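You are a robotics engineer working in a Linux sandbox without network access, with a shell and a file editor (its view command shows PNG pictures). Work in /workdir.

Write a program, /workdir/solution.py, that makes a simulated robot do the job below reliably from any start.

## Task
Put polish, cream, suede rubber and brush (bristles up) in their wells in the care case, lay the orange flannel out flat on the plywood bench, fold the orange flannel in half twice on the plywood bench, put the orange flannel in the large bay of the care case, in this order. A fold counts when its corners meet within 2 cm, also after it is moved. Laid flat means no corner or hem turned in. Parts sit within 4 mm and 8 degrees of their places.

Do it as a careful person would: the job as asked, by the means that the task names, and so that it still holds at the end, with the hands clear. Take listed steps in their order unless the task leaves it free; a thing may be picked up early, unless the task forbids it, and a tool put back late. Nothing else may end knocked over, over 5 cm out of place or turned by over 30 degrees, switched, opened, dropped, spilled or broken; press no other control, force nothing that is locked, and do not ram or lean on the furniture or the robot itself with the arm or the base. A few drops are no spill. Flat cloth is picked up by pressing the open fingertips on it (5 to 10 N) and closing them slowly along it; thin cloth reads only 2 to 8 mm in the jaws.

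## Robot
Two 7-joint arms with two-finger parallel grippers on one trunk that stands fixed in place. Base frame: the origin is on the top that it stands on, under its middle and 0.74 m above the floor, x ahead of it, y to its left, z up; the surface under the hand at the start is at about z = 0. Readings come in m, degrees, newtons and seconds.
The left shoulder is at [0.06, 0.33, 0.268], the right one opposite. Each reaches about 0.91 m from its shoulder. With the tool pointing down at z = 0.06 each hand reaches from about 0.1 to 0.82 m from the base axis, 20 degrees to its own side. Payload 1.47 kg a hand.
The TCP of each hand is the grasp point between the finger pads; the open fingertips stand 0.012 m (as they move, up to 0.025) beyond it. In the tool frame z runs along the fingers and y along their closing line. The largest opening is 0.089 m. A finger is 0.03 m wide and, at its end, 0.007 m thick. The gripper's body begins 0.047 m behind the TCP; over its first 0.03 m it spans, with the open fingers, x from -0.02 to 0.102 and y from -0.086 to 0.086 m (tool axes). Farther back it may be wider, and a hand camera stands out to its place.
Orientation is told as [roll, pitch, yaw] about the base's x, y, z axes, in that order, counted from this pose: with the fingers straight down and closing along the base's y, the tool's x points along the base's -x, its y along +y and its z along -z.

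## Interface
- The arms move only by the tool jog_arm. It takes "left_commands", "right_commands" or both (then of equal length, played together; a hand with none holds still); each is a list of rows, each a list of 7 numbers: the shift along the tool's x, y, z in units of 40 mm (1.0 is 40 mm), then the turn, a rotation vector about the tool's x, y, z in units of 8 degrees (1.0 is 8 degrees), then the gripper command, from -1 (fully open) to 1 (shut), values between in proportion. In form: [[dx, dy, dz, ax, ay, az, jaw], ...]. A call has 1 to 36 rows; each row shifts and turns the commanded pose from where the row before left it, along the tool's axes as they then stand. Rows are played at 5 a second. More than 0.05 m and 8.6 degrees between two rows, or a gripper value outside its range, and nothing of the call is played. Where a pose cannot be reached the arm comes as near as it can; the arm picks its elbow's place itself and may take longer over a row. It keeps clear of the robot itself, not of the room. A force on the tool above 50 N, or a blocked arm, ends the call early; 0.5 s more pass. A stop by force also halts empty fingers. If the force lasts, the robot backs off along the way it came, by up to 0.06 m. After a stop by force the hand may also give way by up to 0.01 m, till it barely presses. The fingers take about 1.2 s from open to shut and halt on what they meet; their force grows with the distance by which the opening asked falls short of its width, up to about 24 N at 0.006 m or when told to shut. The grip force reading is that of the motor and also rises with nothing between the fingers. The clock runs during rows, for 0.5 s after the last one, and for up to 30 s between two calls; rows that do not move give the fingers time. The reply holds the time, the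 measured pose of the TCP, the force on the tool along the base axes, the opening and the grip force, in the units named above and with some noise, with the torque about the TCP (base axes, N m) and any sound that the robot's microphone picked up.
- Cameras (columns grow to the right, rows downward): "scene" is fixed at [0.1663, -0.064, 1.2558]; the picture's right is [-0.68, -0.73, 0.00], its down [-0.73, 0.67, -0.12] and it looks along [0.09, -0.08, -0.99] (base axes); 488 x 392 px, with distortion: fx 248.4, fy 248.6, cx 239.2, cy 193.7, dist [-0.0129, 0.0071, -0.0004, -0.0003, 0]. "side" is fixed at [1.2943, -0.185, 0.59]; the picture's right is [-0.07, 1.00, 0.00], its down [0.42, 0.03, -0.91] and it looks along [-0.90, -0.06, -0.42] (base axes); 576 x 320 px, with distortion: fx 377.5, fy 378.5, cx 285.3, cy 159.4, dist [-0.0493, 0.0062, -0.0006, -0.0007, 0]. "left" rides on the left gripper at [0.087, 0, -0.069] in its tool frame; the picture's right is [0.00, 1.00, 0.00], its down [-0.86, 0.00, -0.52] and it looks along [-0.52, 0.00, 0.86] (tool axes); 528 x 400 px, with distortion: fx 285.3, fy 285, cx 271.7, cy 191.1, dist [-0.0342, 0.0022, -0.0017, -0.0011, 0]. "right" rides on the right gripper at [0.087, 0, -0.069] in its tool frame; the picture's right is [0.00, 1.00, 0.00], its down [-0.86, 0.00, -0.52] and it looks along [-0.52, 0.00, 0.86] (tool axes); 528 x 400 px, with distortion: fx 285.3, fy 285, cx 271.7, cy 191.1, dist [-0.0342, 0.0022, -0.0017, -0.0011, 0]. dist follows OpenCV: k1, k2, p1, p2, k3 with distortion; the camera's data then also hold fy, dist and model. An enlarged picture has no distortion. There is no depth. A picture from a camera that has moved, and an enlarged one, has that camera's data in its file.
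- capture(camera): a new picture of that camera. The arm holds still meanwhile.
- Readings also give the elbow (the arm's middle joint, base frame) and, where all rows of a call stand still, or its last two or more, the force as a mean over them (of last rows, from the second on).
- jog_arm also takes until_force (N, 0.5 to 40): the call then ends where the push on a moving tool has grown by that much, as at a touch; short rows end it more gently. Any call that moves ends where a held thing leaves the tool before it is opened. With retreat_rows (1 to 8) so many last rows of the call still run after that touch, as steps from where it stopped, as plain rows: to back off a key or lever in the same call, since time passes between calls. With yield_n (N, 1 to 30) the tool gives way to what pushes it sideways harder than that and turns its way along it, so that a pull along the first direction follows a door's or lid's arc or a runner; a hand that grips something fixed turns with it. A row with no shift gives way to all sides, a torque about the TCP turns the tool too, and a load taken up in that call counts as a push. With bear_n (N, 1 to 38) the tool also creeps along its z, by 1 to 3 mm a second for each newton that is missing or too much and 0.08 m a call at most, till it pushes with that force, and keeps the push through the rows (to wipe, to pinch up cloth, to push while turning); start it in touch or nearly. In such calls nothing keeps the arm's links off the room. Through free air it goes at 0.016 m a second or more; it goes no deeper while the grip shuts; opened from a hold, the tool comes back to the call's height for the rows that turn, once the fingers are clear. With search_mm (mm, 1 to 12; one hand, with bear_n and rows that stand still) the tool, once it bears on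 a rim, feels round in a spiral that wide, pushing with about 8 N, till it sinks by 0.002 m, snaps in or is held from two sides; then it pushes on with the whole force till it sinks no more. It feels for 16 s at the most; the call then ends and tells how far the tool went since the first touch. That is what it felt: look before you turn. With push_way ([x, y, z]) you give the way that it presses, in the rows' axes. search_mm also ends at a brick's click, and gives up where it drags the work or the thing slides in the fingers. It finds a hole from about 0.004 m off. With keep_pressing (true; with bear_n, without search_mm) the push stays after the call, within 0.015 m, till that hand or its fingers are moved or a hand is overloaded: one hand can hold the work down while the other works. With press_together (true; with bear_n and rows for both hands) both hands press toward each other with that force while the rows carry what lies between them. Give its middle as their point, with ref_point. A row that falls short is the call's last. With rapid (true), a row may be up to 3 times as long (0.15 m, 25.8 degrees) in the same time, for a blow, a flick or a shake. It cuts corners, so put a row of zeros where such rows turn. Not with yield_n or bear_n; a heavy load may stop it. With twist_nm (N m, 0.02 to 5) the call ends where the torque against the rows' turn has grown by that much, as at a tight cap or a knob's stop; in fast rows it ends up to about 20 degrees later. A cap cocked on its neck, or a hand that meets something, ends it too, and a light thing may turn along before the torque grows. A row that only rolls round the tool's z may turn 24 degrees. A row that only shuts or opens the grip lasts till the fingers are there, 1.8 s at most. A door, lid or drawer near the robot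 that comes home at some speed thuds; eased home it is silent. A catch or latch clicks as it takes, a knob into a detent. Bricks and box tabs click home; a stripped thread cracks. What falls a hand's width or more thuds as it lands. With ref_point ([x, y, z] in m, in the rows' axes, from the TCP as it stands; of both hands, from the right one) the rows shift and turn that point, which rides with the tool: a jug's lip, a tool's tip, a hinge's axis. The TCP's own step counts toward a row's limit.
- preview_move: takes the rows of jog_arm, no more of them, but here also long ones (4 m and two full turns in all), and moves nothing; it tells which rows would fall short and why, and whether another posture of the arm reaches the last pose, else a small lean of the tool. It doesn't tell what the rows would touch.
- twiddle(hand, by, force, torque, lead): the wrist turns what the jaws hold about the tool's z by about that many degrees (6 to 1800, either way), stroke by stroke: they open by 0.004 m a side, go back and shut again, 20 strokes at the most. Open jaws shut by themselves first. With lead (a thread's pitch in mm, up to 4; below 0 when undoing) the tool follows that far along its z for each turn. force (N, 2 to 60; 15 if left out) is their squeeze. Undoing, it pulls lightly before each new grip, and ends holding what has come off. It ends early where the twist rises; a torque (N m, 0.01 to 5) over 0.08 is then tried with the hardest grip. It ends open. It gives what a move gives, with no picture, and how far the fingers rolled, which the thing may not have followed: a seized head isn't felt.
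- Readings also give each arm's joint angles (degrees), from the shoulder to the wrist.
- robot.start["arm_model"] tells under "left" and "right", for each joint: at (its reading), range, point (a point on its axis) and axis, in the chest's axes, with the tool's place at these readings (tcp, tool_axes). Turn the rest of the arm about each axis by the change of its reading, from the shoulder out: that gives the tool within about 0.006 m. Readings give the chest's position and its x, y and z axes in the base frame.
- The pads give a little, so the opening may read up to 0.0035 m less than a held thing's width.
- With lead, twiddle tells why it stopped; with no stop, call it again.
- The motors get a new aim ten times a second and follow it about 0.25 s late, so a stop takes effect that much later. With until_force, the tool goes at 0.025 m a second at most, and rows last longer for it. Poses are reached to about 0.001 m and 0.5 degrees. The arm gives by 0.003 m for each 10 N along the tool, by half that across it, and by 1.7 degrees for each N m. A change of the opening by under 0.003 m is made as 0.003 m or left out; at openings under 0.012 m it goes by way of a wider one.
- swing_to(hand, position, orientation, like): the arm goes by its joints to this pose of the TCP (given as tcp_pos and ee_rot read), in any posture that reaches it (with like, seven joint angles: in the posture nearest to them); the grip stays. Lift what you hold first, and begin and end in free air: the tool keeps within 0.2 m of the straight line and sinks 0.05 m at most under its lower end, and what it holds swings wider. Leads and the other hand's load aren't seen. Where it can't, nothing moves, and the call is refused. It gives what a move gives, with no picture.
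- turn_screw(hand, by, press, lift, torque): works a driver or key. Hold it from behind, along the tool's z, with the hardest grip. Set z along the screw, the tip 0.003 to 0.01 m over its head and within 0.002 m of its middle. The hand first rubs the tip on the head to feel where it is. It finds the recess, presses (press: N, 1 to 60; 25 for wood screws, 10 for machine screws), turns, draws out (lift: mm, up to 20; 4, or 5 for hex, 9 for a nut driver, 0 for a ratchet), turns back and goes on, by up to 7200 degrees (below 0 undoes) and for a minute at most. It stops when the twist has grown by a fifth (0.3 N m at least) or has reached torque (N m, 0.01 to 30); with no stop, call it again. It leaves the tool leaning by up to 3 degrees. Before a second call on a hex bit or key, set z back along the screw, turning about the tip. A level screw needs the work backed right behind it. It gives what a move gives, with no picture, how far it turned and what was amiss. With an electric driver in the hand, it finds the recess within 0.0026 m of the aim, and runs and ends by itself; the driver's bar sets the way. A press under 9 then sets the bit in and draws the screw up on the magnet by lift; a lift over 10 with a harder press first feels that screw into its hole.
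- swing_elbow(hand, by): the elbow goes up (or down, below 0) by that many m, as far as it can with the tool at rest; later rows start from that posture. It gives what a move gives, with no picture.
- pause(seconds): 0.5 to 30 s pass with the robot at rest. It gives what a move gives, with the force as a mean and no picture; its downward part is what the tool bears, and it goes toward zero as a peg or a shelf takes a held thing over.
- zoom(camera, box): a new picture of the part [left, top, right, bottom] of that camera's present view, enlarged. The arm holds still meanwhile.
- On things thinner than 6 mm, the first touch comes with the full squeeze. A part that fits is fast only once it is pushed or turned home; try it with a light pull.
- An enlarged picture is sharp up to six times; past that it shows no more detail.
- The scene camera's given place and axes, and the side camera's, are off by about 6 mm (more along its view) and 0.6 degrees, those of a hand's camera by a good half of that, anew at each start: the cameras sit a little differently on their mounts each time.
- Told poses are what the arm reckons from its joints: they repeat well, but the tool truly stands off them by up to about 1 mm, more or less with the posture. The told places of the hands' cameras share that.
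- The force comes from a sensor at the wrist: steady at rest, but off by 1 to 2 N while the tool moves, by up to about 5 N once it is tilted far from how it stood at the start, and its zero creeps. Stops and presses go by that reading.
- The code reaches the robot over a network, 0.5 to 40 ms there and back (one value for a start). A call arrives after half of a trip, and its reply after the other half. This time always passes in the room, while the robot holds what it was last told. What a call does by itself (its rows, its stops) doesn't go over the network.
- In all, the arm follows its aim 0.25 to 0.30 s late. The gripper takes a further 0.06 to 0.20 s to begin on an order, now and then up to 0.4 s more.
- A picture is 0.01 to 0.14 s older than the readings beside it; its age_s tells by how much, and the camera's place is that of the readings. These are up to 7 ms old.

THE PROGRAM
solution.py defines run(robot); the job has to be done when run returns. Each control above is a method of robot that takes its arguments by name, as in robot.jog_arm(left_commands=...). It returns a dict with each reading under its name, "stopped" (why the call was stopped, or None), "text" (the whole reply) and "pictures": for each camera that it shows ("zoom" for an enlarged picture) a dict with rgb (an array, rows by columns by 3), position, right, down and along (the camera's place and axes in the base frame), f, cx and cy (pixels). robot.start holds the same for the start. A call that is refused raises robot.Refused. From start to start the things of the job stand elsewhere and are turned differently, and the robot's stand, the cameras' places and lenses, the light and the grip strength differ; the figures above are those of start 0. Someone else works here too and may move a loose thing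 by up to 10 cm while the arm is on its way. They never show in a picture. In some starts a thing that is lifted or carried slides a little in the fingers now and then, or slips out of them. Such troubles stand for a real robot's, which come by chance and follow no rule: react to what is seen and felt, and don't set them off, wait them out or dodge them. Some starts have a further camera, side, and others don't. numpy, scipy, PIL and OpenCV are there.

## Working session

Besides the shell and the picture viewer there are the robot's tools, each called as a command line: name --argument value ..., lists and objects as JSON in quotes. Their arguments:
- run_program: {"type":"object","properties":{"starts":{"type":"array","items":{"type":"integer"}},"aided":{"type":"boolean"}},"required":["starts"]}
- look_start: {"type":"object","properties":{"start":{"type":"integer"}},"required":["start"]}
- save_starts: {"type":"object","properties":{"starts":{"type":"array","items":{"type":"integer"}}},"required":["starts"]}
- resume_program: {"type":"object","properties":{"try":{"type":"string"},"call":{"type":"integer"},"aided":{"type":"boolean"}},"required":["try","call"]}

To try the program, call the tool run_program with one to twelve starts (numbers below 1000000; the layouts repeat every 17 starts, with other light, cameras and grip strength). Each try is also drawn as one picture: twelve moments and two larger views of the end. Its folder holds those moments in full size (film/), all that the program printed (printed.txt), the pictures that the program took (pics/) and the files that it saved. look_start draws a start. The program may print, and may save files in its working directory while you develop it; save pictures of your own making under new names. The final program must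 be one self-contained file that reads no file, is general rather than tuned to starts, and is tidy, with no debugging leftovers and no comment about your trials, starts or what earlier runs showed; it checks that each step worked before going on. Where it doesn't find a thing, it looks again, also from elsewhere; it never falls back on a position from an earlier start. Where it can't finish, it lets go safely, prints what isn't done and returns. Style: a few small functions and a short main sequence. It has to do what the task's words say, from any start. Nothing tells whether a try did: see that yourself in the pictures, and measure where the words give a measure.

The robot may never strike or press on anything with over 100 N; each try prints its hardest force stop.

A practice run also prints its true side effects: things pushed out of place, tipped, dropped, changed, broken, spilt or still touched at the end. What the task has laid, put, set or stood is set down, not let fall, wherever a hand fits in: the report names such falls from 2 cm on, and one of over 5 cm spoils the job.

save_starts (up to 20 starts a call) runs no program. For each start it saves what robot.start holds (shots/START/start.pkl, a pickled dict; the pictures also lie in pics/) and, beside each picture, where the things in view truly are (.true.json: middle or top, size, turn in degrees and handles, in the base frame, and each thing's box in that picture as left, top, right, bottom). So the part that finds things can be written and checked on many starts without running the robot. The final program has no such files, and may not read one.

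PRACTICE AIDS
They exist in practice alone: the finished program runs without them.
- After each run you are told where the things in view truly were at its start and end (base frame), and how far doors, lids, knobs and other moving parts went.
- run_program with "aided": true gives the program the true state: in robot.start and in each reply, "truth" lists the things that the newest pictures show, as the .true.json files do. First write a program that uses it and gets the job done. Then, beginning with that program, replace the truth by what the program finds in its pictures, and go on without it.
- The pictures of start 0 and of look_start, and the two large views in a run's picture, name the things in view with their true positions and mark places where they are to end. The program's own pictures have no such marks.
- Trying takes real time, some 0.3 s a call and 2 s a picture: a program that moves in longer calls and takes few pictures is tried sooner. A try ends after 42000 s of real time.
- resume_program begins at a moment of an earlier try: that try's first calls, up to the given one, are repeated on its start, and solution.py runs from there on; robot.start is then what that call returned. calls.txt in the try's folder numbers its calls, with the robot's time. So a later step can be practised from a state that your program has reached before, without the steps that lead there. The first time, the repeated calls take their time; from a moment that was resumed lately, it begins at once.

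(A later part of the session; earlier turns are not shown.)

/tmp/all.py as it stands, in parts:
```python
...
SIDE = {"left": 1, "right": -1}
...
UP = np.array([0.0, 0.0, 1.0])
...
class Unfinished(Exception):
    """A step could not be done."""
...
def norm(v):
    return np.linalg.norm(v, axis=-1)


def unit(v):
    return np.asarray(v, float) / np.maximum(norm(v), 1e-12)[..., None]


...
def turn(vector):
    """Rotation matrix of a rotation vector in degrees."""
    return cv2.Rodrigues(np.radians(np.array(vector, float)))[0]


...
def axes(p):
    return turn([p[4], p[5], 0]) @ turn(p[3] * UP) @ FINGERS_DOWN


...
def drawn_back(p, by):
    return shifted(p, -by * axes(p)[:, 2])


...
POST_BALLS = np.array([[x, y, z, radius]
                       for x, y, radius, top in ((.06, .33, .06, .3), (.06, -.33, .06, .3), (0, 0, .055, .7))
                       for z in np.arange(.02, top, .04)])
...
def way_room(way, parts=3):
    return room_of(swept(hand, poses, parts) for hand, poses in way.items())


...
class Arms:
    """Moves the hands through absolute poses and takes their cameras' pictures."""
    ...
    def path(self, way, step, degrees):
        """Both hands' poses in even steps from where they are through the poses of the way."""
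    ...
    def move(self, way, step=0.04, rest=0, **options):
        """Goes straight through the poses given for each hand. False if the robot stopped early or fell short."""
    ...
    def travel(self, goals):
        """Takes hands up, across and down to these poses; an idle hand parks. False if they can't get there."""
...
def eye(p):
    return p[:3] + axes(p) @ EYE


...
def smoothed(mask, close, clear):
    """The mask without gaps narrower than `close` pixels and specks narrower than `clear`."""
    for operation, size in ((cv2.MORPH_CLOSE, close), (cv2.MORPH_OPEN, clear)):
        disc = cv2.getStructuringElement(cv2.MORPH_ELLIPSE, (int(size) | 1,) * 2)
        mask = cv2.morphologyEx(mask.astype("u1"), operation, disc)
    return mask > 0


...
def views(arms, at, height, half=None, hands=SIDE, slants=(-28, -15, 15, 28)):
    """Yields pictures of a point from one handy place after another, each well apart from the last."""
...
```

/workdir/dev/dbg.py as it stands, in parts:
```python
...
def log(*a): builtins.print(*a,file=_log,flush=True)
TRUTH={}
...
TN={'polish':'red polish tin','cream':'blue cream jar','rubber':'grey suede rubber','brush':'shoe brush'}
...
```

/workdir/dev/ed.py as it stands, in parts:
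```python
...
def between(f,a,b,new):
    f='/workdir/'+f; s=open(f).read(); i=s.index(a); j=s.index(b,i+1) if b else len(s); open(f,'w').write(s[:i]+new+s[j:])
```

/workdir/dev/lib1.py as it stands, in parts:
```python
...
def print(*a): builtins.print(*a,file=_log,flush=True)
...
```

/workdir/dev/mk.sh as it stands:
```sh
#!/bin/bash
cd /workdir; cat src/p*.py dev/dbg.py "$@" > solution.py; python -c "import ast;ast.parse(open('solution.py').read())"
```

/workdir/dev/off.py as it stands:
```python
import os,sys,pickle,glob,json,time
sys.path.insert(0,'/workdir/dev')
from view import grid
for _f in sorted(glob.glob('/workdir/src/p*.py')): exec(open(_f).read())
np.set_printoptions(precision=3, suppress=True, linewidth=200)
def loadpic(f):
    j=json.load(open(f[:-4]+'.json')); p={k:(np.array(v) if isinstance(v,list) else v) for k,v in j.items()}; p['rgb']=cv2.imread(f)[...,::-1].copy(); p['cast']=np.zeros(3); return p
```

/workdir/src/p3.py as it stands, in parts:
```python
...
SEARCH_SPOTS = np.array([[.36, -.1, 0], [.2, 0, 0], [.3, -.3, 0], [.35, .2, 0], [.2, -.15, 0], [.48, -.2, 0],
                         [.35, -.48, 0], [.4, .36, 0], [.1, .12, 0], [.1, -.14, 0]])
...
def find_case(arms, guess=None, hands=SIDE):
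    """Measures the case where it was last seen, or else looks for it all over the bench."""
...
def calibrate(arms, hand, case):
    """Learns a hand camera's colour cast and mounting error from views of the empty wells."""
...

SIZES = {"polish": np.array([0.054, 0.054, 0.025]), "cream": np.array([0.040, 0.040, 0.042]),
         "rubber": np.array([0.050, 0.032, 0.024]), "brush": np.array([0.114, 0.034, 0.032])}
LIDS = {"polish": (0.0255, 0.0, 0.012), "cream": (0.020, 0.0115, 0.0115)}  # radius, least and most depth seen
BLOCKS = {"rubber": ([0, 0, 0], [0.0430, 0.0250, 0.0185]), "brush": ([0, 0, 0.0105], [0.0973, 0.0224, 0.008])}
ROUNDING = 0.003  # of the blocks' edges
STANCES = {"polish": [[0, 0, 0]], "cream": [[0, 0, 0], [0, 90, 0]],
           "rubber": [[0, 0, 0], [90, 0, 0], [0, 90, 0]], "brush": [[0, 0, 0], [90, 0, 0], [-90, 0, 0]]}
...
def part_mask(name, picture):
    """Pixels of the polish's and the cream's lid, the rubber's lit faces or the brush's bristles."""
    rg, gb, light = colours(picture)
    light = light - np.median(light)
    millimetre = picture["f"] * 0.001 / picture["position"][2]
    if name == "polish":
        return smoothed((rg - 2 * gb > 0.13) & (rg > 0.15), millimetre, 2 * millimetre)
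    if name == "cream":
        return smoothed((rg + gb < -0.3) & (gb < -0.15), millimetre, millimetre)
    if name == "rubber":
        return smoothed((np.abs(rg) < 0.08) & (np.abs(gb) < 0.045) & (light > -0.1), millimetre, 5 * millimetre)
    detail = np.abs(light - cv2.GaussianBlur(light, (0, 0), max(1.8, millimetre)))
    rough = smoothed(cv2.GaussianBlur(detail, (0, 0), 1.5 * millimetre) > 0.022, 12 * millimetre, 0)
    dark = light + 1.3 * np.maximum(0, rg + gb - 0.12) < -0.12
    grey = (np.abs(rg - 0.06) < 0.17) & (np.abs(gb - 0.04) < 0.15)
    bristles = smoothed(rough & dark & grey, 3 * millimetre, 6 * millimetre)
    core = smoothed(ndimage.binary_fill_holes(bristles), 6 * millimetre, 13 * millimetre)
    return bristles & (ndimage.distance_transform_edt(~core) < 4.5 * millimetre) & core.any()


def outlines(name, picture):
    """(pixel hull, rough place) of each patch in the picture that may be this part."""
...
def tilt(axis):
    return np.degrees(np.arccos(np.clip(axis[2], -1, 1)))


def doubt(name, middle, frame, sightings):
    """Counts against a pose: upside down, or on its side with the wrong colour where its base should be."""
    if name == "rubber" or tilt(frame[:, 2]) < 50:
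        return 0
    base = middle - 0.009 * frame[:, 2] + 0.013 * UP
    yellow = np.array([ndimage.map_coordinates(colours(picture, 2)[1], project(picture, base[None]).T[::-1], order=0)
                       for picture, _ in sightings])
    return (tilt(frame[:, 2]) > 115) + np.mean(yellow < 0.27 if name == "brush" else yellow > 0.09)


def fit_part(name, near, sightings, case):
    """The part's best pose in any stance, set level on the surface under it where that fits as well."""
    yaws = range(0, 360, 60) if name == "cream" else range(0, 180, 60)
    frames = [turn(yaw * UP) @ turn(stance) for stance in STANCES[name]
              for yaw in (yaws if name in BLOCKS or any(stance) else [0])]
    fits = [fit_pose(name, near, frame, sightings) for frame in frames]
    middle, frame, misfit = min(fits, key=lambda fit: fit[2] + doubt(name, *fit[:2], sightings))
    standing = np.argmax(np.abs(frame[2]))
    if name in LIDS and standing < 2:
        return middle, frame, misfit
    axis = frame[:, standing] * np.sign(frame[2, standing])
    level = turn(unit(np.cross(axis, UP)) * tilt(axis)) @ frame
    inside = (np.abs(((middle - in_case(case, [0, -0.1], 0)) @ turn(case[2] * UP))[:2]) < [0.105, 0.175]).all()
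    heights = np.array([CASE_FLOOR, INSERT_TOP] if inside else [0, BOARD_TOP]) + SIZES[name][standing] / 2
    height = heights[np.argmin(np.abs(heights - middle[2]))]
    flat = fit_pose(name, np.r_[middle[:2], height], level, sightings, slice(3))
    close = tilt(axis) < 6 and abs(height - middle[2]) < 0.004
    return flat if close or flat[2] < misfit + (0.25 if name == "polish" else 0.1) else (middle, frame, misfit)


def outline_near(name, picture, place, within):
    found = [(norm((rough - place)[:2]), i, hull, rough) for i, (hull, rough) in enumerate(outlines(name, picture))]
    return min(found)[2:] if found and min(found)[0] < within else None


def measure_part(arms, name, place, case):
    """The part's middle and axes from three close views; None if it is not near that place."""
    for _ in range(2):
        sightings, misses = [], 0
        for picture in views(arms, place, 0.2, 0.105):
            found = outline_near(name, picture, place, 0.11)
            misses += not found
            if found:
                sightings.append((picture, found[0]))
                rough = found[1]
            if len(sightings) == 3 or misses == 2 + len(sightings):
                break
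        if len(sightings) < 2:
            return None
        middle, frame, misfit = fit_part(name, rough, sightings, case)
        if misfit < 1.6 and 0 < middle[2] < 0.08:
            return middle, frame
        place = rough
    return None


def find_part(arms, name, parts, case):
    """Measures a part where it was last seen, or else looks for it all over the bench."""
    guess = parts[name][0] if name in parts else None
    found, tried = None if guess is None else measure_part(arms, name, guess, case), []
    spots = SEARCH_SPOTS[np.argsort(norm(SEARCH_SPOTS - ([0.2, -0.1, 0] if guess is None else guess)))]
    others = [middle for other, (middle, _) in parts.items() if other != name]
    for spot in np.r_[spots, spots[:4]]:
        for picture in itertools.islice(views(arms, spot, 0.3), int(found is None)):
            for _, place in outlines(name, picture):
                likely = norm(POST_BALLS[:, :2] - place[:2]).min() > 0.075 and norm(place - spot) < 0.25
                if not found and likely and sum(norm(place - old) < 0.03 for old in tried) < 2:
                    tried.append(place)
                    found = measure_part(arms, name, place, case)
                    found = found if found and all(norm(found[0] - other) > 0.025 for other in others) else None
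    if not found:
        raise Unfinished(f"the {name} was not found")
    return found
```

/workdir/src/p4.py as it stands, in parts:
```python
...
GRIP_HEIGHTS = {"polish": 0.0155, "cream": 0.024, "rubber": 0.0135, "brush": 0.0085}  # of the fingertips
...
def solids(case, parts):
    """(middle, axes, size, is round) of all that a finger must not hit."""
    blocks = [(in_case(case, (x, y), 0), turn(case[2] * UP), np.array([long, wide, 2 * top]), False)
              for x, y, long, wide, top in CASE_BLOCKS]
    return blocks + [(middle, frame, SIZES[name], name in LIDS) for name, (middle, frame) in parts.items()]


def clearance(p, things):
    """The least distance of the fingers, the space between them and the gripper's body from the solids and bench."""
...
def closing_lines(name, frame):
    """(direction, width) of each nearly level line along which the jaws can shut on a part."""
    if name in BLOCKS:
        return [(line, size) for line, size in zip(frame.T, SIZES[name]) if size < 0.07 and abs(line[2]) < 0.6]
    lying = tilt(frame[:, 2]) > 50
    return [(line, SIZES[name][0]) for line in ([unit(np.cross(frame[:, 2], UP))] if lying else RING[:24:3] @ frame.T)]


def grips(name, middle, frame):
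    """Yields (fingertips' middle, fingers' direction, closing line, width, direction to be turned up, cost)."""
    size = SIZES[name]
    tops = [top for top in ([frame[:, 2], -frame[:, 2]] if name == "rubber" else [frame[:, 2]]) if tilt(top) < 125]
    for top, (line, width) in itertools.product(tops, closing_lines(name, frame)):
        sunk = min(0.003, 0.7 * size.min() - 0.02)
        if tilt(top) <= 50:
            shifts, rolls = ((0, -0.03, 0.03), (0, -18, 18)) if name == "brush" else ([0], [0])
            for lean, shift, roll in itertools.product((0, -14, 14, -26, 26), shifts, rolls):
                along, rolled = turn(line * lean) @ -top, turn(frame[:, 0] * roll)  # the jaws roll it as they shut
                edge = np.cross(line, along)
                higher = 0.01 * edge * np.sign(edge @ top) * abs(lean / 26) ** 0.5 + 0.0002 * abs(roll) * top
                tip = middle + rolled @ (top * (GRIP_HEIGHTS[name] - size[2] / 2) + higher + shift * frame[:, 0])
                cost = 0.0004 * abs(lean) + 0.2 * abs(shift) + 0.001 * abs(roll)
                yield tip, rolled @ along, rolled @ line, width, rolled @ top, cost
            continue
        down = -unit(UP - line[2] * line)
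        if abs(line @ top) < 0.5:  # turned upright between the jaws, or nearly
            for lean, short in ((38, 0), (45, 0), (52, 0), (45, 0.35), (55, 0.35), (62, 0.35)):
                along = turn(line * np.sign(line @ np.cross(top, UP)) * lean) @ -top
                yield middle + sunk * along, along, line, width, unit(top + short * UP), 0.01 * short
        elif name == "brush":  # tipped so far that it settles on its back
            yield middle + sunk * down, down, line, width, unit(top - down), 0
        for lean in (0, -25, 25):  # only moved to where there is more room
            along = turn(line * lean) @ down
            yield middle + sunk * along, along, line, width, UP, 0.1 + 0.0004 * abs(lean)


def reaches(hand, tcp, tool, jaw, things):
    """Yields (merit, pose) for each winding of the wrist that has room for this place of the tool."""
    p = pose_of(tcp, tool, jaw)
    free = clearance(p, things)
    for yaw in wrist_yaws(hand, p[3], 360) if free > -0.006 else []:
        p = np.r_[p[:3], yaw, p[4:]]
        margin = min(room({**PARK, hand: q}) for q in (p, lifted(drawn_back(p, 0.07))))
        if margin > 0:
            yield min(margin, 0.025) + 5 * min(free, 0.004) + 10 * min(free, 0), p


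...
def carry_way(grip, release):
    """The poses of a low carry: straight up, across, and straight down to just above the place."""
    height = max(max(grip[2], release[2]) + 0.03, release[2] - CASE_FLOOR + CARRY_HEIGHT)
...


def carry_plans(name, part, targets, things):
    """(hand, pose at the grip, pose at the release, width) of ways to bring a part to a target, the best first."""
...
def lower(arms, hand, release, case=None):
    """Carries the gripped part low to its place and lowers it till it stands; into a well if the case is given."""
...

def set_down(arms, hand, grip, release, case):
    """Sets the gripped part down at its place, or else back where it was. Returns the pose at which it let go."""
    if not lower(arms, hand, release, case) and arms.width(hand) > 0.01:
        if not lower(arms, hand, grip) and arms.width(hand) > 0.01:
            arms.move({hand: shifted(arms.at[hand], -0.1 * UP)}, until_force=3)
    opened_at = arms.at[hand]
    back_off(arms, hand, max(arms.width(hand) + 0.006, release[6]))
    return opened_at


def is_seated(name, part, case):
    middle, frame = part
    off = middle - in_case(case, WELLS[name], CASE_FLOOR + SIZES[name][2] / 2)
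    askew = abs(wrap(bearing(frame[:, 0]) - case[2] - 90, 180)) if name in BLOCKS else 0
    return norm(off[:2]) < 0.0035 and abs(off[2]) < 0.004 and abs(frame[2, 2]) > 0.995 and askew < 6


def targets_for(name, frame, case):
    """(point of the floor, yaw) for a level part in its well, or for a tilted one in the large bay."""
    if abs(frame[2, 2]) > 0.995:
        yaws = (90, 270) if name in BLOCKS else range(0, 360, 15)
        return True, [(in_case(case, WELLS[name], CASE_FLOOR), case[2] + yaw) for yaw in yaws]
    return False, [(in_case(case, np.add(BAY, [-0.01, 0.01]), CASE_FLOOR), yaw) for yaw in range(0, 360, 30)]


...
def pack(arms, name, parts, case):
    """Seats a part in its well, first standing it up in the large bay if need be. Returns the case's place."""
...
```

View /tmp/m.png

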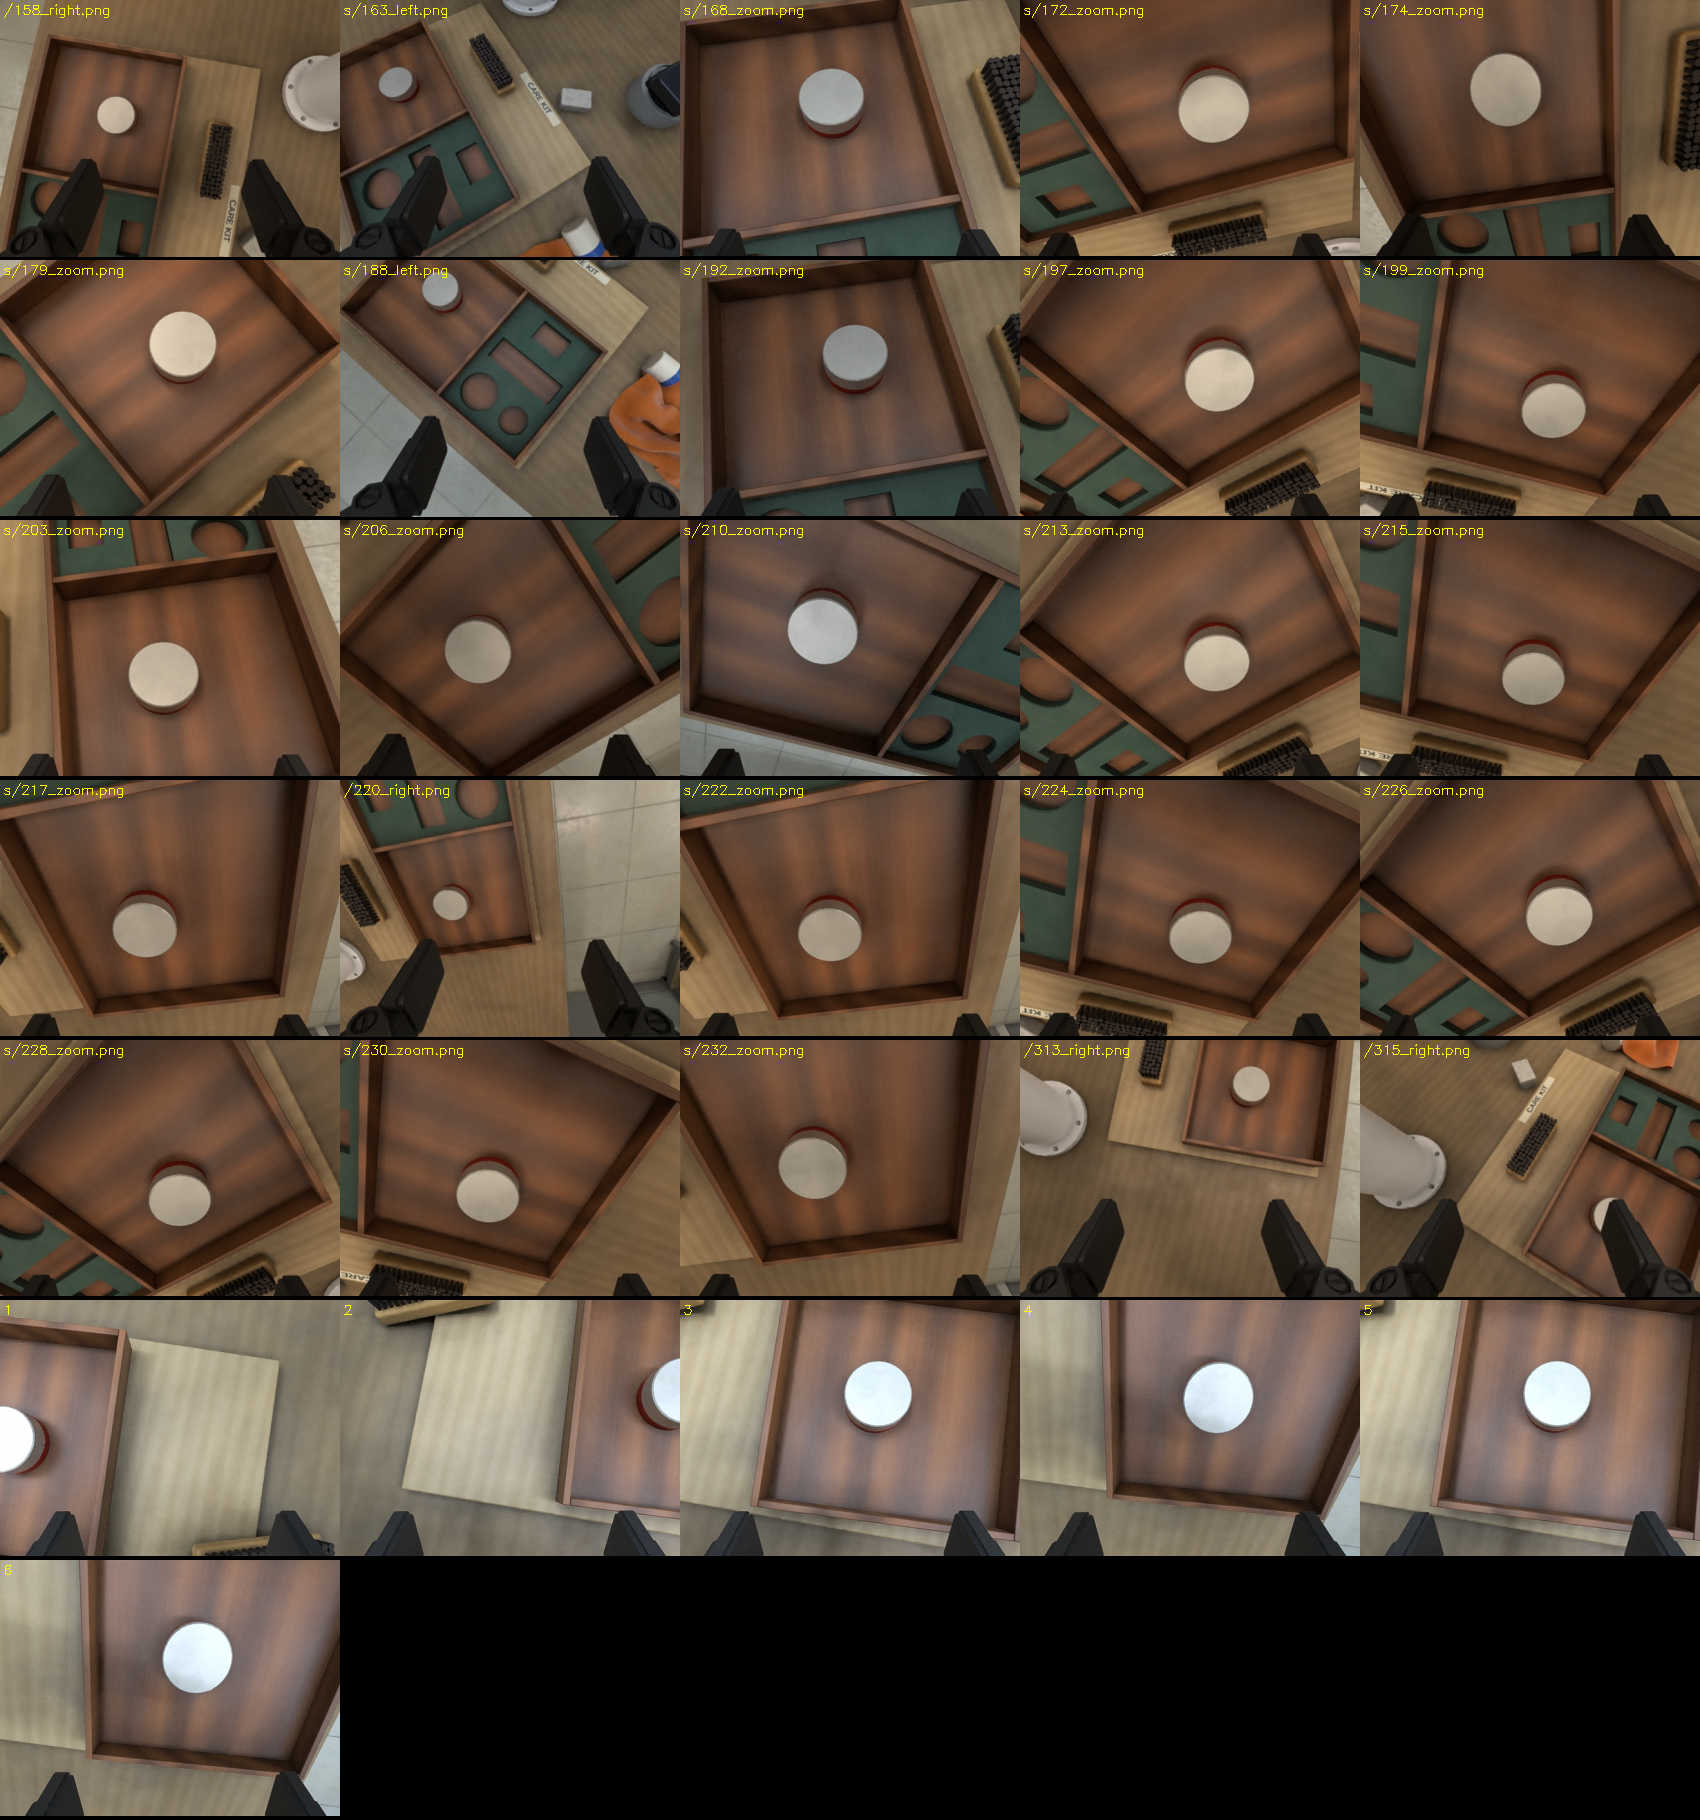

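```bash
cd /workdir; cat dev/ed.py; python - <<'P'
import sys; sys.path.insert(0,'dev')
def sub(f,a,b):
    s=open(f).read(); assert s.count(a)==1,(s.count(a),a); open(f,'w').write(s.replace(a,b))
f='src/p3.py'
sub(f,'''         "rubber": np.array([0.050, 0.032, 0.024]), "brush": np.array([0.114, 0.034, 0.032])}
LIDS = {"polish": (0.0255, 0.0, 0.012), "cream": (0.020, 0.0115, 0.0115)}  # radius, least and most depth seen
''','''         "rubber": np.array([0.050, 0.032, 0.024]), "brush": np.array([0.114, 0.034, 0.032]),
         UPTURNED: np.array([0.054, 0.054, 0.025])}
LIDS = {"polish": (0.0255, 0.0, 0.012), "cream": (0.020, 0.0115, 0.0115),
        UPTURNED: (0.026, 0.0, 0.014)}  # radius, least and most depth seen
''')
sub(f,'''SIZES = {"polish": np.array''','''UPTURNED = "polish tin's bare base"
SIZES = {"polish": np.array''')
sub(f,'''STANCES = {"polish": [[0, 0, 0]], "cream": [[0, 0, 0], [0, 90, 0]],''','''STANCES = {"polish": [[0, 0, 0], [0, 90, 0]], "cream": [[0, 0, 0], [0, 90, 0]], UPTURNED: [[0, 0, 0]],''')
sub(f,'''    if name == "rubber":
        return smoothed((np.abs(rg)''','''    if name in ("rubber", UPTURNED):
        return smoothed((np.abs(rg)''')
sub(f,'''range(0, 360, 60) if name == "cream" else''','''range(0, 360, 60) if name in LIDS else''')
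sub(f,'''0.009 * frame[:, 2] + 0.013 * UP''','''0.009 * frame[:, 2] + max(0.013, SIZES[name][1] / 2 - 0.007 * (name == "cream")) * UP''')
P
cat > /tmp/a.py <<'P'
exec(open('/workdir/dev/off.py').read())
P=[]
for n in (168,172,174,179,192,197,199,203,206,210,213,215,217,222,224,226,228,230,232):
    p=loadpic('runs/088_start104/pics/%d_zoom.png'%n); p['cast']=np.array([0,-0.005,0]) if n in(168,192,210) else np.array([0.09,0.12,0]); P.append(p)
case=np.array([0.392,-0.06,0]); c=np.array([0.373,-0.234,0.03]); rng=np.random.default_rng(0)
for name in ('polish',UPTURNED):
    O=[outline_near(name,p,c,0.11) for p in P]; print(name,[int(o is not None) for o in O]); I=[i for i,o in enumerate(O) if o]
    for k in range(10):
        J=rng.choice(I,3,replace=False); t=time.time(); m,fr,e=fit_part(name,O[J[-1]][1],[(P[j],O[j][0]) for j in J],case); print(J,(m-c)*1000,round(tilt(fr[:,2])),'%.2f'%e,'%.1fs'%(time.time()-t))
for i in range(1,7):
    n,p,pl=pickle.load(open('runs/080_start33/fail%d.pkl'%i,'rb')); print([o[1] for o in outlines(UPTURNED,p)])
for n in ('158_right','163_left','188_left','220_right','313_right'):
    p=loadpic('runs/088_start104/pics/%s.png'%n); p['cast']=np.array([0,-0.005,0]) if 'left' in n else np.array([0.09,0.12,0]); print(n,[o[1] for o in outlines(UPTURNED,p)])
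P
python /tmp/a.py
```

```text
def sub(f,a,b):
    f='/workdir/'+f; s=open(f).read(); assert s.count(a)==1,(f,a,s.count(a)); open(f,'w').write(s.replace(a,b))
def between(f,a,b,new):
    f='/workdir/'+f; s=open(f).read(); i=s.index(a); j=s.index(b,i+1) if b else len(s); open(f,'w').write(s[:i]+new+s[j:])
polish [1, 0, 0, 0, 1, 0, 1, 0, 0, 0, 1, 1, 1, 1, 1, 1, 1, 1, 1]
[14 13 15] [ -3.816   0.111 -16.231] 153 2.29 1.0s
[18 17  0] [  6.958  11.275 -45.894] 48 2.35 0.9s
[13 18 17] [ -3.624  -0.224 -34.549] 103 2.36 0.8s
[14 18 13] [  8.137  10.884 -46.652] 50 1.97 0.7s
[15 18  6] [ -4.611  -1.201 -21.683] 149 2.21 0.6s
[15 13  0] [ -1.935  -6.406 -25.707] 151 2.54 1.0s
[ 4 15 18] [ -1.911  -3.74  -21.141] 149 2.36 1.0s
[10 12  0] [  5.634   5.792 -54.23 ] 47 2.99 1.0s
[ 0 18 11] [  6.501  10.334 -46.903] 47 2.31 0.9s
[14 12 13] [ -4.064  -2.439 -35.028] 106 2.17 0.8s
polish tin's bare base [1, 1, 1, 1, 1, 1, 1, 1, 1, 1, 1, 1, 1, 1, 1, 1, 1, 1, 1]
[12  6  8] [-2.151  0.114 -0.5  ] 0 0.52 0.1s
[16  6 13] [-1.19   1.649 -0.5  ] 0 0.42 0.1s
[14 13 12] [-2.327  1.174 -0.5  ] 0 0.23 0.1s
[ 2 10 13] [ 0.277  0.266 -0.5  ] 0 0.85 0.1s
[6 8 5] [-0.482  1.386  0.488] 8 0.63 0.0s
[17 15  1] [-0.168  1.641 -0.5  ] 0 0.25 0.1s
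[ 4 10 11] [-0.805  1.206 -0.5  ] 0 0.49 0.1s
[ 9 10  6] [-0.649  1.016 -0.5  ] 0 0.51 0.1s
[18 16  5] [0.292 1.255 0.223] 9 0.46 0.1s
[10  1  0] [-0.391  0.899 -0.5  ] 0 0.49 0.1s
[]
[]
[array([ 0.44 , -0.216,  0.03 ])]
[array([ 0.435, -0.237,  0.03 ])]
[array([ 0.443, -0.214,  0.03 ])]
[array([ 0.433, -0.241,  0.03 ])]
158_right [array([ 0.379, -0.235,  0.03 ]), array([ 0.114, -0.3  ,  0.03 ]), array([ 0.114, -0.3  ,  0.03 ])]
163_left [array([ 0.377, -0.246,  0.03 ]), array([ 0.135, -0.068,  0.03 ])]
188_left [array([ 0.369, -0.244,  0.03 ])]
220_right [array([ 0.365, -0.236,  0.03 ])]
313_right [array([ 0.374, -0.228,  0.03 ])]
```

```bash
cd /workdir; python - <<'P'
exec(open('dev/ed.py').read())
f='src/p3.py'
sub(f,'''max(0.013, SIZES[name][1] / 2 - 0.007 * (name == "cream")) * UP''','''(SIZES[name][1] / 2 - 0.005) * UP''')
sub(f,'''        if misfit < 1.6 and 0 < middle[2] < 0.08:
            return middle, frame
''','''        if misfit < 1.6 and 0 < middle[2] < 0.08:
            return middle, frame @ turn([180 * (name == UPTURNED), 0, 0])
''')
between(f,'def find_part(',None,'''def find_part(arms, name, parts, case):
    """Measures a part where it was last seen, or else looks for it all over the bench."""
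    guess = parts[name][0] if name in parts else None
    found, tried = None if guess is None else measure_part(arms, name, guess, case), []
    spots = SEARCH_SPOTS[np.argsort(norm(SEARCH_SPOTS - ([0.2, -0.1, 0] if guess is None else guess)))]
    others = [middle for other, (middle, _) in parts.items() if other != name]
    looks = [UPTURNED, name] if name == "polish" and name in parts else [name]
    for spot in np.r_[spots, spots[:4]]:
        for picture, look in itertools.product(itertools.islice(views(arms, spot, 0.3), int(found is None)), looks):
            for _, place in outlines(look, picture):
                likely = norm(POST_BALLS[:, :2] - place[:2]).min() > 0.075 and norm(place - spot) < 0.25
                if not found and likely and sum(norm(place - old) < 0.03 for was, old in tried if was == look) < 2:
                    tried.append((look, place))
                    found = measure_part(arms, look, place, case)
                    found = found if found and all(norm(found[0] - other) > 0.025 for other in others) else None
    if not found:
        raise Unfinished(f"the {name} was not found")
    return found


''')
f='src/p4.py'
between(f,'def grips(','def reaches(','''def tops(name, frame, line):
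    """The sides of a part that may be turned up next. One that lies upside down goes on to its side first."""
    axis = frame[:, 2]
    if name in LIDS and tilt(axis) > 125:
        return [np.cross(line, axis), np.cross(axis, line)]
    return [top for top in ([axis, -axis] if name == "rubber" else [axis]) if tilt(top) <= 125]


def grips(name, middle, frame):
    """Yields (fingertips' middle, fingers' direction, closing line, width, direction to be turned up, cost)."""
    size, lines = SIZES[name], closing_lines(name, frame)
    for top, line, width in [(top, line, width) for line, width in lines for top in tops(name, frame, line)]:
        if tilt(top) <= 50:
            shifts, rolls = ((0, -0.03, 0.03), (0, -18, 18)) if name == "brush" else ([0], [0])
            leans = (0, -14, 14, -26, 26) + (-42, 42, -58, 58) * (name in LIDS)
            for lean, shift, roll in itertools.product(leans, shifts, rolls):
                along, rolled = turn(line * lean) @ -top, turn(frame[:, 0] * roll)  # the jaws roll it as they shut
                edge = np.cross(line, along)
                higher = 0.01 * edge * np.sign(edge @ top) * min(1, abs(lean / 26)) ** 0.5 + 0.0002 * abs(roll) * top
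                tip = middle + rolled @ (top * (GRIP_HEIGHTS[name] - size[2] / 2) + higher + shift * frame[:, 0])
                cost = 0.0004 * abs(lean) + 0.05 * (abs(lean) > 30) + 0.2 * abs(shift) + 0.001 * abs(roll)
                yield tip, rolled @ along, rolled @ line, width, rolled @ top, cost
            continue
        down = -unit(UP - line[2] * line)
        sunk = 0.003 if name in LIDS else min(0.003, 0.7 * size.min() - 0.02)
        if abs(line @ top) < 0.5:  # turned upright between the jaws, or nearly
            for lean, short in ((38, 0), (45, 0), (52, 0), (45, 0.35), (55, 0.35), (62, 0.35)):
                along = turn(line * np.sign(line @ np.cross(top, UP)) * lean) @ -top
                yield middle + sunk * along, along, line, width, unit(top + short * UP), 0.01 * short
        elif name == "brush":  # tipped so far that it settles on its back
            yield middle + sunk * down, down, line, width, unit(top - down), 0
        for lean in (0, -25, 25):  # only moved to where there is more room
            along = turn(line * lean) @ down
            yield middle + sunk * along, along, line, width, UP, 0.1 + 0.0004 * abs(lean)


''')
sub(f,'lying = tilt(frame[:, 2]) > 50','lying = 50 < tilt(frame[:, 2]) <= 125')
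P
cat > /tmp/a.py <<'P'
exec(open('/workdir/dev/off.py').read())
def show(name,part,case):
    t=time.time(); w,T=targets_for(name,part[1],case); th=solids(case,{}); pl=carry_plans(name,part,T,th)
    ok=[p for p in pl if way_room({p[0]:[p[1],*carry_way(p[1],p[2]),p[2],drawn_back(p[2],0.04)]})>0]
    print(name,part[0],round(tilt(part[1][:,2])),w,len(pl),len(ok),'%.1fs'%(time.time()-t))
    for h,g,r,wd in ok[:2]: print('    ',h,g,r,'lean %.0f %.0f'%(norm(g[4:6]),norm(r[4:6])),'cam z %.2f %.2f'%(axes(g)[2,0],axes(r)[2,0]),'clear %.1f %.1f'%(1e3*clearance(g,th),1e3*clearance(r,th)))
case=np.array([0.392,-0.06,0])
show('polish',(np.array([0.373,-0.234,0.0295]),turn([180,0,0])),case)
show('polish',(np.array([0.382,-0.223,0.044]),turn([90,0,0])),case)
show('polish',(np.array([0.382,-0.223,0.044]),turn([0,90,0])),case)
show('polish',(np.array([0.206,-0.33,0.021]),turn([10,-20,0])),case)
show('cream',(np.array([0.373,-0.234,0.038]),turn([180,0,0])),case)
P
python /tmp/a.py
```

```text
polish [ 0.373 -0.234  0.029] 180 True 20 20 2.8s
     right [   0.373   -0.246    0.045 -270.      38.      -0.       0.07 ] [   0.444   -0.079    0.056 -240.     -45.033  -26.       0.059] lean 38 52 cam z -0.62 0.79 clear 3.5 4.0
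     right [  0.373  -0.245   0.045 -90.     35.     -0.      0.07 ] [  0.446  -0.082   0.062 -60.    -30.926 -17.855   0.059] lean 35 36 cam z 0.57 -0.58 clear 4.1 6.1
polish [ 0.382 -0.223  0.044] 90 False 20 20 0.9s
     right [   0.382   -0.237    0.058 -270.      45.      -0.       0.07 ] [   0.382   -0.215    0.055 -270.     -25.71    -0.       0.059] lean 45 26 cam z -0.71 0.43 clear 5.7 12.4
     right [  0.382  -0.237   0.058 -90.     45.     -0.      0.07 ] [  0.382  -0.215   0.055 -90.    -25.71   -0.      0.059] lean 45 26 cam z 0.71 -0.43 clear 16.6 12.4
polish [ 0.382 -0.223  0.044] 90 False 13 13 0.7s
     right [   0.393   -0.223    0.06  -180.       0.      35.       0.07 ] [   0.376   -0.213    0.053 -240.     -30.926  -17.855    0.059] lean 35 36 cam z -0.57 0.58 clear 5.0 10.4
     right [   0.391   -0.223    0.061 -180.       0.      28.       0.07 ] [   0.375   -0.212    0.052 -240.     -36.988  -21.355    0.059] lean 28 43 cam z -0.47 0.68 clear 14.4 9.1
polish [ 0.206 -0.33   0.021] 22 False 13 12 1.3s
     right [   0.202   -0.34     0.046 -216.959   37.73    12.814    0.07 ] [   0.387   -0.228    0.056 -225.      29.698   29.698    0.059] lean 40 42 cam z -0.53 -0.67 clear 3.0 6.8
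     left [  0.21   -0.329   0.048  23.302 -12.599  33.423   0.07 ] [  0.39   -0.212   0.053  52.5   -46.014  35.308   0.059] lean 36 58 cam z 0.58 0.85 clear 10.9 11.8
cream [ 0.373 -0.234  0.038] 180 True 20 19 2.7s
     left [  0.385  -0.222   0.051  45.    -36.77   36.77    0.056] [  0.443  -0.035   0.054  45.     26.87  -26.87    0.045] lean 52 38 cam z 0.79 -0.62 clear 8.8 -1.1
     left [  0.379  -0.218   0.051  67.5   -48.042  19.9     0.056] [  0.445  -0.037   0.054  60.     32.909 -19.      0.045] lean 52 38 cam z 0.79 -0.62 clear 8.8 -1.1
```

```bash
cd /workdir; python - <<'P'
exec(open('dev/ed.py').read())
f='src/p4.py'
sub(f,'''def is_seated(''','''def is_upright(name, frame):
    return (abs(frame[2, 2]) if name == "rubber" else frame[2, 2]) > 0.995


def is_seated(''')
sub(f,'and abs(frame[2, 2]) > 0.995 and askew','and is_upright(name, frame) and askew')
sub(f,'    if abs(frame[2, 2]) > 0.995:','    if is_upright(name, frame):')
sub(f,'unit(top + short * UP), 0.01 * short','unit(top + short * UP), short * (0.01 + 0.1 * upturned)')
sub(f,'size, lines = SIZES[name], closing_lines(name, frame)','size, lines, upturned = SIZES[name], closing_lines(name, frame), name in LIDS and tilt(frame[:, 2]) > 125')
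sub(f,'''    if not lower(arms, hand, release, case) and arms.width(hand) > 0.01:
        if not lower(arms, hand, grip) and arms.width(hand) > 0.01:
''','''    held = arms.width(hand) - 0.008
    if not lower(arms, hand, release, case) and arms.width(hand) > held:
        if not lower(arms, hand, grip) and arms.width(hand) > held:
''')
P
cat > /tmp/a.py <<'P'
exec(open('/workdir/dev/off.py').read())
def n(name,part,case):
    w,T=targets_for(name,part[1],case); th=solids(case,{}); pl=carry_plans(name,part,T,th)
    for p in pl:
        if way_room({p[0]:[p[1],*carry_way(p[1],p[2]),p[2],drawn_back(p[2],0.04)]})>0: return '%s%2.0f'%(p[0][0],norm(p[1][4:6]))
    return ' --'
case=np.array([0.392,-0.06,0])
for y in np.arange(-0.45,-0.1,0.04):
    print('%.2f'%y,' '.join(n('polish',(np.array([x,y,0.0125+0.012*(x>0.167 and y>-0.35)]),np.eye(3)),case) for x in np.arange(0.14,0.25,0.025)))
P
python /tmp/a.py
```

```text
-0.45 r26 r26 r26 r26 r26
-0.41 r42 r26 r26 r26 r26
-0.37 r42 r42 r26 l26 r26
-0.33 r42 r42 l26 l26 l14
-0.29 l58 l26 l26 l26 l14
-0.25 l26 l26 l26 l14 l14
-0.21 l26 l26 l14 l 0 l 0
-0.17 l14 l14 l 0 l 0 l 0
-0.13 l14 l 0 l 0 l 0 l 0
```

```bash
cd /workdir; python - <<'P'
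exec(open('dev/ed.py').read())
f='src/p4.py'
sub(f,'''    held = arms.width(hand) - 0.008
    if not lower(arms, hand, release, case) and arms.width(hand) > held:
        if not lower(arms, hand, grip) and arms.width(hand) > held:
''','''    if not lower(arms, hand, release, case) and still_holds(arms, hand):
        if not lower(arms, hand, grip) and still_holds(arms, hand):
''')
sub(f,'''def set_down(''','''def still_holds(arms, hand):
    """Gives the jaws time to shut, in case the part has slipped out."""
    arms.move({hand: arms.at[hand]}, rest=3)
    return arms.width(hand) > 0.01


def set_down(''')
P
cat > dev/r7.py <<'P'
def run(robot):
    arms=Arms(robot)
    try:
        case=find_case(arms,np.array([0.392,-0.06,0]))
        for h in SIDE: calibrate(arms,h,case)
        parts={'polish':(np.array([0.22,-0.31,0.03]),np.eye(3))}
        parts['brush']=np.array(TRUTH[TN['brush']]['centre']),np.eye(3)
        parts['brush']=find_part(arms,'brush',parts,case)
        parts['polish']=find_part(arms,'polish',parts,case)
        pack(arms,'polish',parts,case)
    except Unfinished as e: log('UNFINISHED',e)
    arms.travel({})
P
dev/mk.sh dev/r7.py
```

```text
(no output)
```

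resume_program --try "088_start104" --call 120 --aided true

```text
start 104: the program ran to its end; ended at 382 s after 201 calls; force stops 0; side effects: none; picture: runs/089_start104/film.png
truly, at the start (base frame, m): red polish tin middle [0.222, -0.315, 0.025], turned 90.0 degrees; blue cream jar middle [0.214, 0.078, 0.021], turned -174.0 degrees; shoe brush middle [0.222, -0.195, 0.028], turned 90.0 degrees; grey suede rubber middle [0.129, -0.071, 0.012], turned 142.0 degrees; orange flannel middle [0.283, 0.155, 0.016], its own corners [[0.351, 0.185, 0.001], [0.253, 0.227, 0.002], [0.185, 0.129, 0.01], [0.363, 0.089, 0.006]], 30% lying open; plywood bench top [0.152, -0.21, 0.0], turned 90.0 degrees; large bay of the care case top [0.392, -0.233, 0.017], turned 90.0 degrees; wooden care case middle [0.392, -0.16, 0.027], turned 90.0 degrees; care kit board middle [0.337, -0.16, 0.006], turned 90.0 degrees
truly, at the end (base frame, m): red polish tin middle [0.452, -0.093, 0.03], turned -67.0 degrees; blue cream jar middle [0.242, 0.103, 0.021], turned -180.0 degrees; shoe brush middle [0.222, -0.195, 0.028], turned 90.0 degrees; grey suede rubber middle [0.129, -0.071, 0.012], turned 142.0 degrees; orange flannel middle [0.306, 0.188, 0.014], its own corners [[0.368, 0.203, 0.001], [0.277, 0.265, 0.002], [0.211, 0.156, 0.011], [0.374, 0.107, 0.003]], 28% lying open; plywood bench top [0.152, -0.21, 0.0], turned 90.0 degrees; large bay of the care case top [0.392, -0.232, 0.017], turned 90.0 degrees; near heel margin middle [0.166, 0.673, 0.186], turned to 77.1 degrees (shut 0.0, open 80.0); near waist margin middle [0.17, 0.726, 0.186], turned to 75.9 degrees (shut 0.0, open 80.0); far heel margin middle [0.108, 0.673, 0.186], turned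 to 74.5 degrees (shut 0.0, open 80.0); near ball margin middle [0.176, 0.779, 0.187], turned to 77.9 degrees (shut 0.0, open 80.0); far waist margin middle [0.104, 0.726, 0.186], turned to 74.1 degrees (shut 0.0, open 80.0); far ball margin middle [0.1, 0.779, 0.186], turned to 76.6 degrees (shut 0.0, open 80.0)
truly, parts that move: near heel margin turns from 0 (shut) to 80 (open) degrees: 77.1 at the start, 77.1 to 77.1 on the way, 77.1 at the end; near waist margin turns from 0 (shut) to 80 (open) degrees: 75.9 at the start, 75.9 to 75.9 on the way, 75.9 at the end; far heel margin turns from 0 (shut) to 80 (open) degrees: 74.5 at the start, 74.5 to 74.5 on the way, 74.5 at the end; near ball margin turns from 0 (shut) to 80 (open) degrees: 77.9 at the start, 77.9 to 77.9 on the way, 77.9 at the end; far waist margin turns from 0 (shut) to 80 (open) degrees: 74.1 at the start, 74.1 to 74.1 on the way, 74.1 at the end; far ball margin turns from 0 (shut) to 80 (open) degrees: 76.6 at the start, 76.6 to 76.6 on the way, 76.6 at the end
```

```bash
cd /workdir; cut -c1-220 $(ls -d runs/*/ | tail -1)log.txt
```

```text
measure_part t=213 ('brush', ([0.221, -0.196, 0.028], 0, [-1.0, -0.5, 0.0, 0]))
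  no outline polish 1
  no outline polish 2
measure_part t=231 ('polish', None)
measure_part fmt error KeyError("polish tin's bare base")
approach t=247 right [0.37, -0.25, 0.04, -268.05, 37.98, 1.29] [-240.  -45.  -26.] of 20
still_there t=247 True
pick t=253 (True, 0.054)
  STOP t 254.3 stopped in row 6 (right hand): the held thing left the tool; the commanded pose is now the measured  jog_arm {} [[-22.1, -14.7, -0.5, 133.7, -0.1, 60.8, -22.6], [-6.3, -17.4, 10.6, 159.0, 44.4, 42.4, 53.2]
  release at [ 0.3734 -0.241   0.1053] [ 0.1 -0.2  0.2] 0.0
  no outline polish 3
  no outline polish 4
measure_part t=265 ('polish', None)
measure_part fmt error KeyError("polish tin's bare base")
approach t=283 right [0.36, -0.24, 0.04, -268.4, 37.99, 1.06] [-240.  -45.  -26.] of 20
still_there t=283 True
pick t=288 (True, 0.054)
  release at [ 0.3747 -0.2101  0.0562] [-0.1 -0.7  1.5] 0.054
measure_part t=309 ('polish', ([0.385, -0.22, 0.046], 90, [-0.6, 0.9, 2.3, 90]))
approach t=319 right [0.39, -0.23, 0.06, -56.59, 37.66, 24.84] [-55. -21. -15.] of 16
still_there t=319 True
pick t=325 (True, 0.0531)
  release at [ 0.3786 -0.2176  0.0548] [-0.2 -0.4  0.5] 0.0531
measure_part t=344 ('polish', ([0.385, -0.228, 0.03], 0, [0.2, -0.2, -0.5, 0]))
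approach t=353 right [0.39, -0.23, 0.05, -89.5, 0.0, -0.0] [-90.   0.  -0.] of 20
still_there t=353 True
pick t=358 (True, 0.054)
case_still_at t=361 (np.True_, np.True_)
  release at [ 0.4525 -0.0927  0.0563] [-0.7 -1.   1.7] 0.054
measure_part t=378 ('polish', ([0.453, -0.093, 0.03], 0, [0.6, 0.4, -0.5, 0]))
```

resume_program --try "088_start102" --call 100 --aided true

```text
start 102: the program ran to its end; ended at 267 s after 128 calls; force stops 0; side effects: none; picture: runs/090_start102/film.png
truly, at the start (base frame, m): red polish tin middle [0.272, -0.315, 0.025], turned 90.0 degrees; blue cream jar middle [0.285, 0.074, 0.02], turned -176.0 degrees; shoe brush middle [0.247, -0.17, 0.028], turned 169.0 degrees; grey suede rubber middle [0.292, -0.058, 0.024], turned -130.0 degrees; orange flannel middle [0.347, 0.228, 0.019], its own corners [[0.432, 0.246, 0.001], [0.34, 0.307, 0.001], [0.243, 0.209, 0.011], [0.421, 0.149, 0.005]], 28% lying open; plywood bench top [0.202, -0.21, 0.0], turned 90.0 degrees; large bay of the care case top [0.442, -0.233, 0.017], turned 90.0 degrees; wooden care case middle [0.442, -0.16, 0.027], turned 90.0 degrees; care kit board middle [0.387, -0.16, 0.006], turned 90.0 degrees
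truly, at the end (base frame, m): red polish tin middle [0.503, -0.093, 0.03], turned 119.0 degrees; blue cream jar middle [0.285, 0.074, 0.02], turned -176.0 degrees; shoe brush middle [0.247, -0.17, 0.028], turned 169.0 degrees; grey suede rubber middle [0.292, -0.058, 0.024], turned -130.0 degrees; orange flannel middle [0.347, 0.228, 0.019], its own corners [[0.432, 0.246, 0.001], [0.34, 0.307, 0.001], [0.243, 0.209, 0.011], [0.421, 0.149, 0.005]], 28% lying open; plywood bench top [0.202, -0.21, 0.0], turned 90.0 degrees; large bay of the care case top [0.442, -0.233, 0.017], turned 90.0 degrees; near heel margin middle [0.216, 0.673, 0.186], turned to 77.1 degrees (shut 0.0, open 80.0); near waist margin middle [0.22, 0.726, 0.186], turned to 75.9 degrees (shut 0.0, open 80.0); far heel margin middle [0.158, 0.673, 0.186], turned to 74.5 degrees (shut 0.0, open 80.0); near ball margin middle [0.226, 0.779, 0.187], turned to 77.9 degrees (shut 0.0, open 80.0); far waist margin middle [0.154, 0.726, 0.186], turned to 74.1 degrees (shut 0.0, open 80.0); far ball margin middle [0.15, 0.779, 0.186], turned to 76.6 degrees (shut 0.0, open 80.0)
truly, parts that move: near heel margin turns from 0 (shut) to 80 (open) degrees: 77.1 at the start, 77.1 to 77.1 on the way, 77.1 at the end; near waist margin turns from 0 (shut) to 80 (open) degrees: 75.9 at the start, 75.9 to 75.9 on the way, 75.9 at the end; far heel margin turns from 0 (shut) to 80 (open) degrees: 74.5 at the start, 74.5 to 74.5 on the way, 74.5 at the end; near ball margin turns from 0 (shut) to 80 (open) degrees: 77.9 at the start, 77.9 to 77.9 on the way, 77.9 at the end; far waist margin turns from 0 (shut) to 80 (open) degrees: 74.1 at the start, 74.1 to 74.1 on the way, 74.1 at the end; far ball margin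 turns from 0 (shut) to 80 (open) degrees: 76.6 at the start, 76.6 to 76.6 on the way, 76.6 at the end
```

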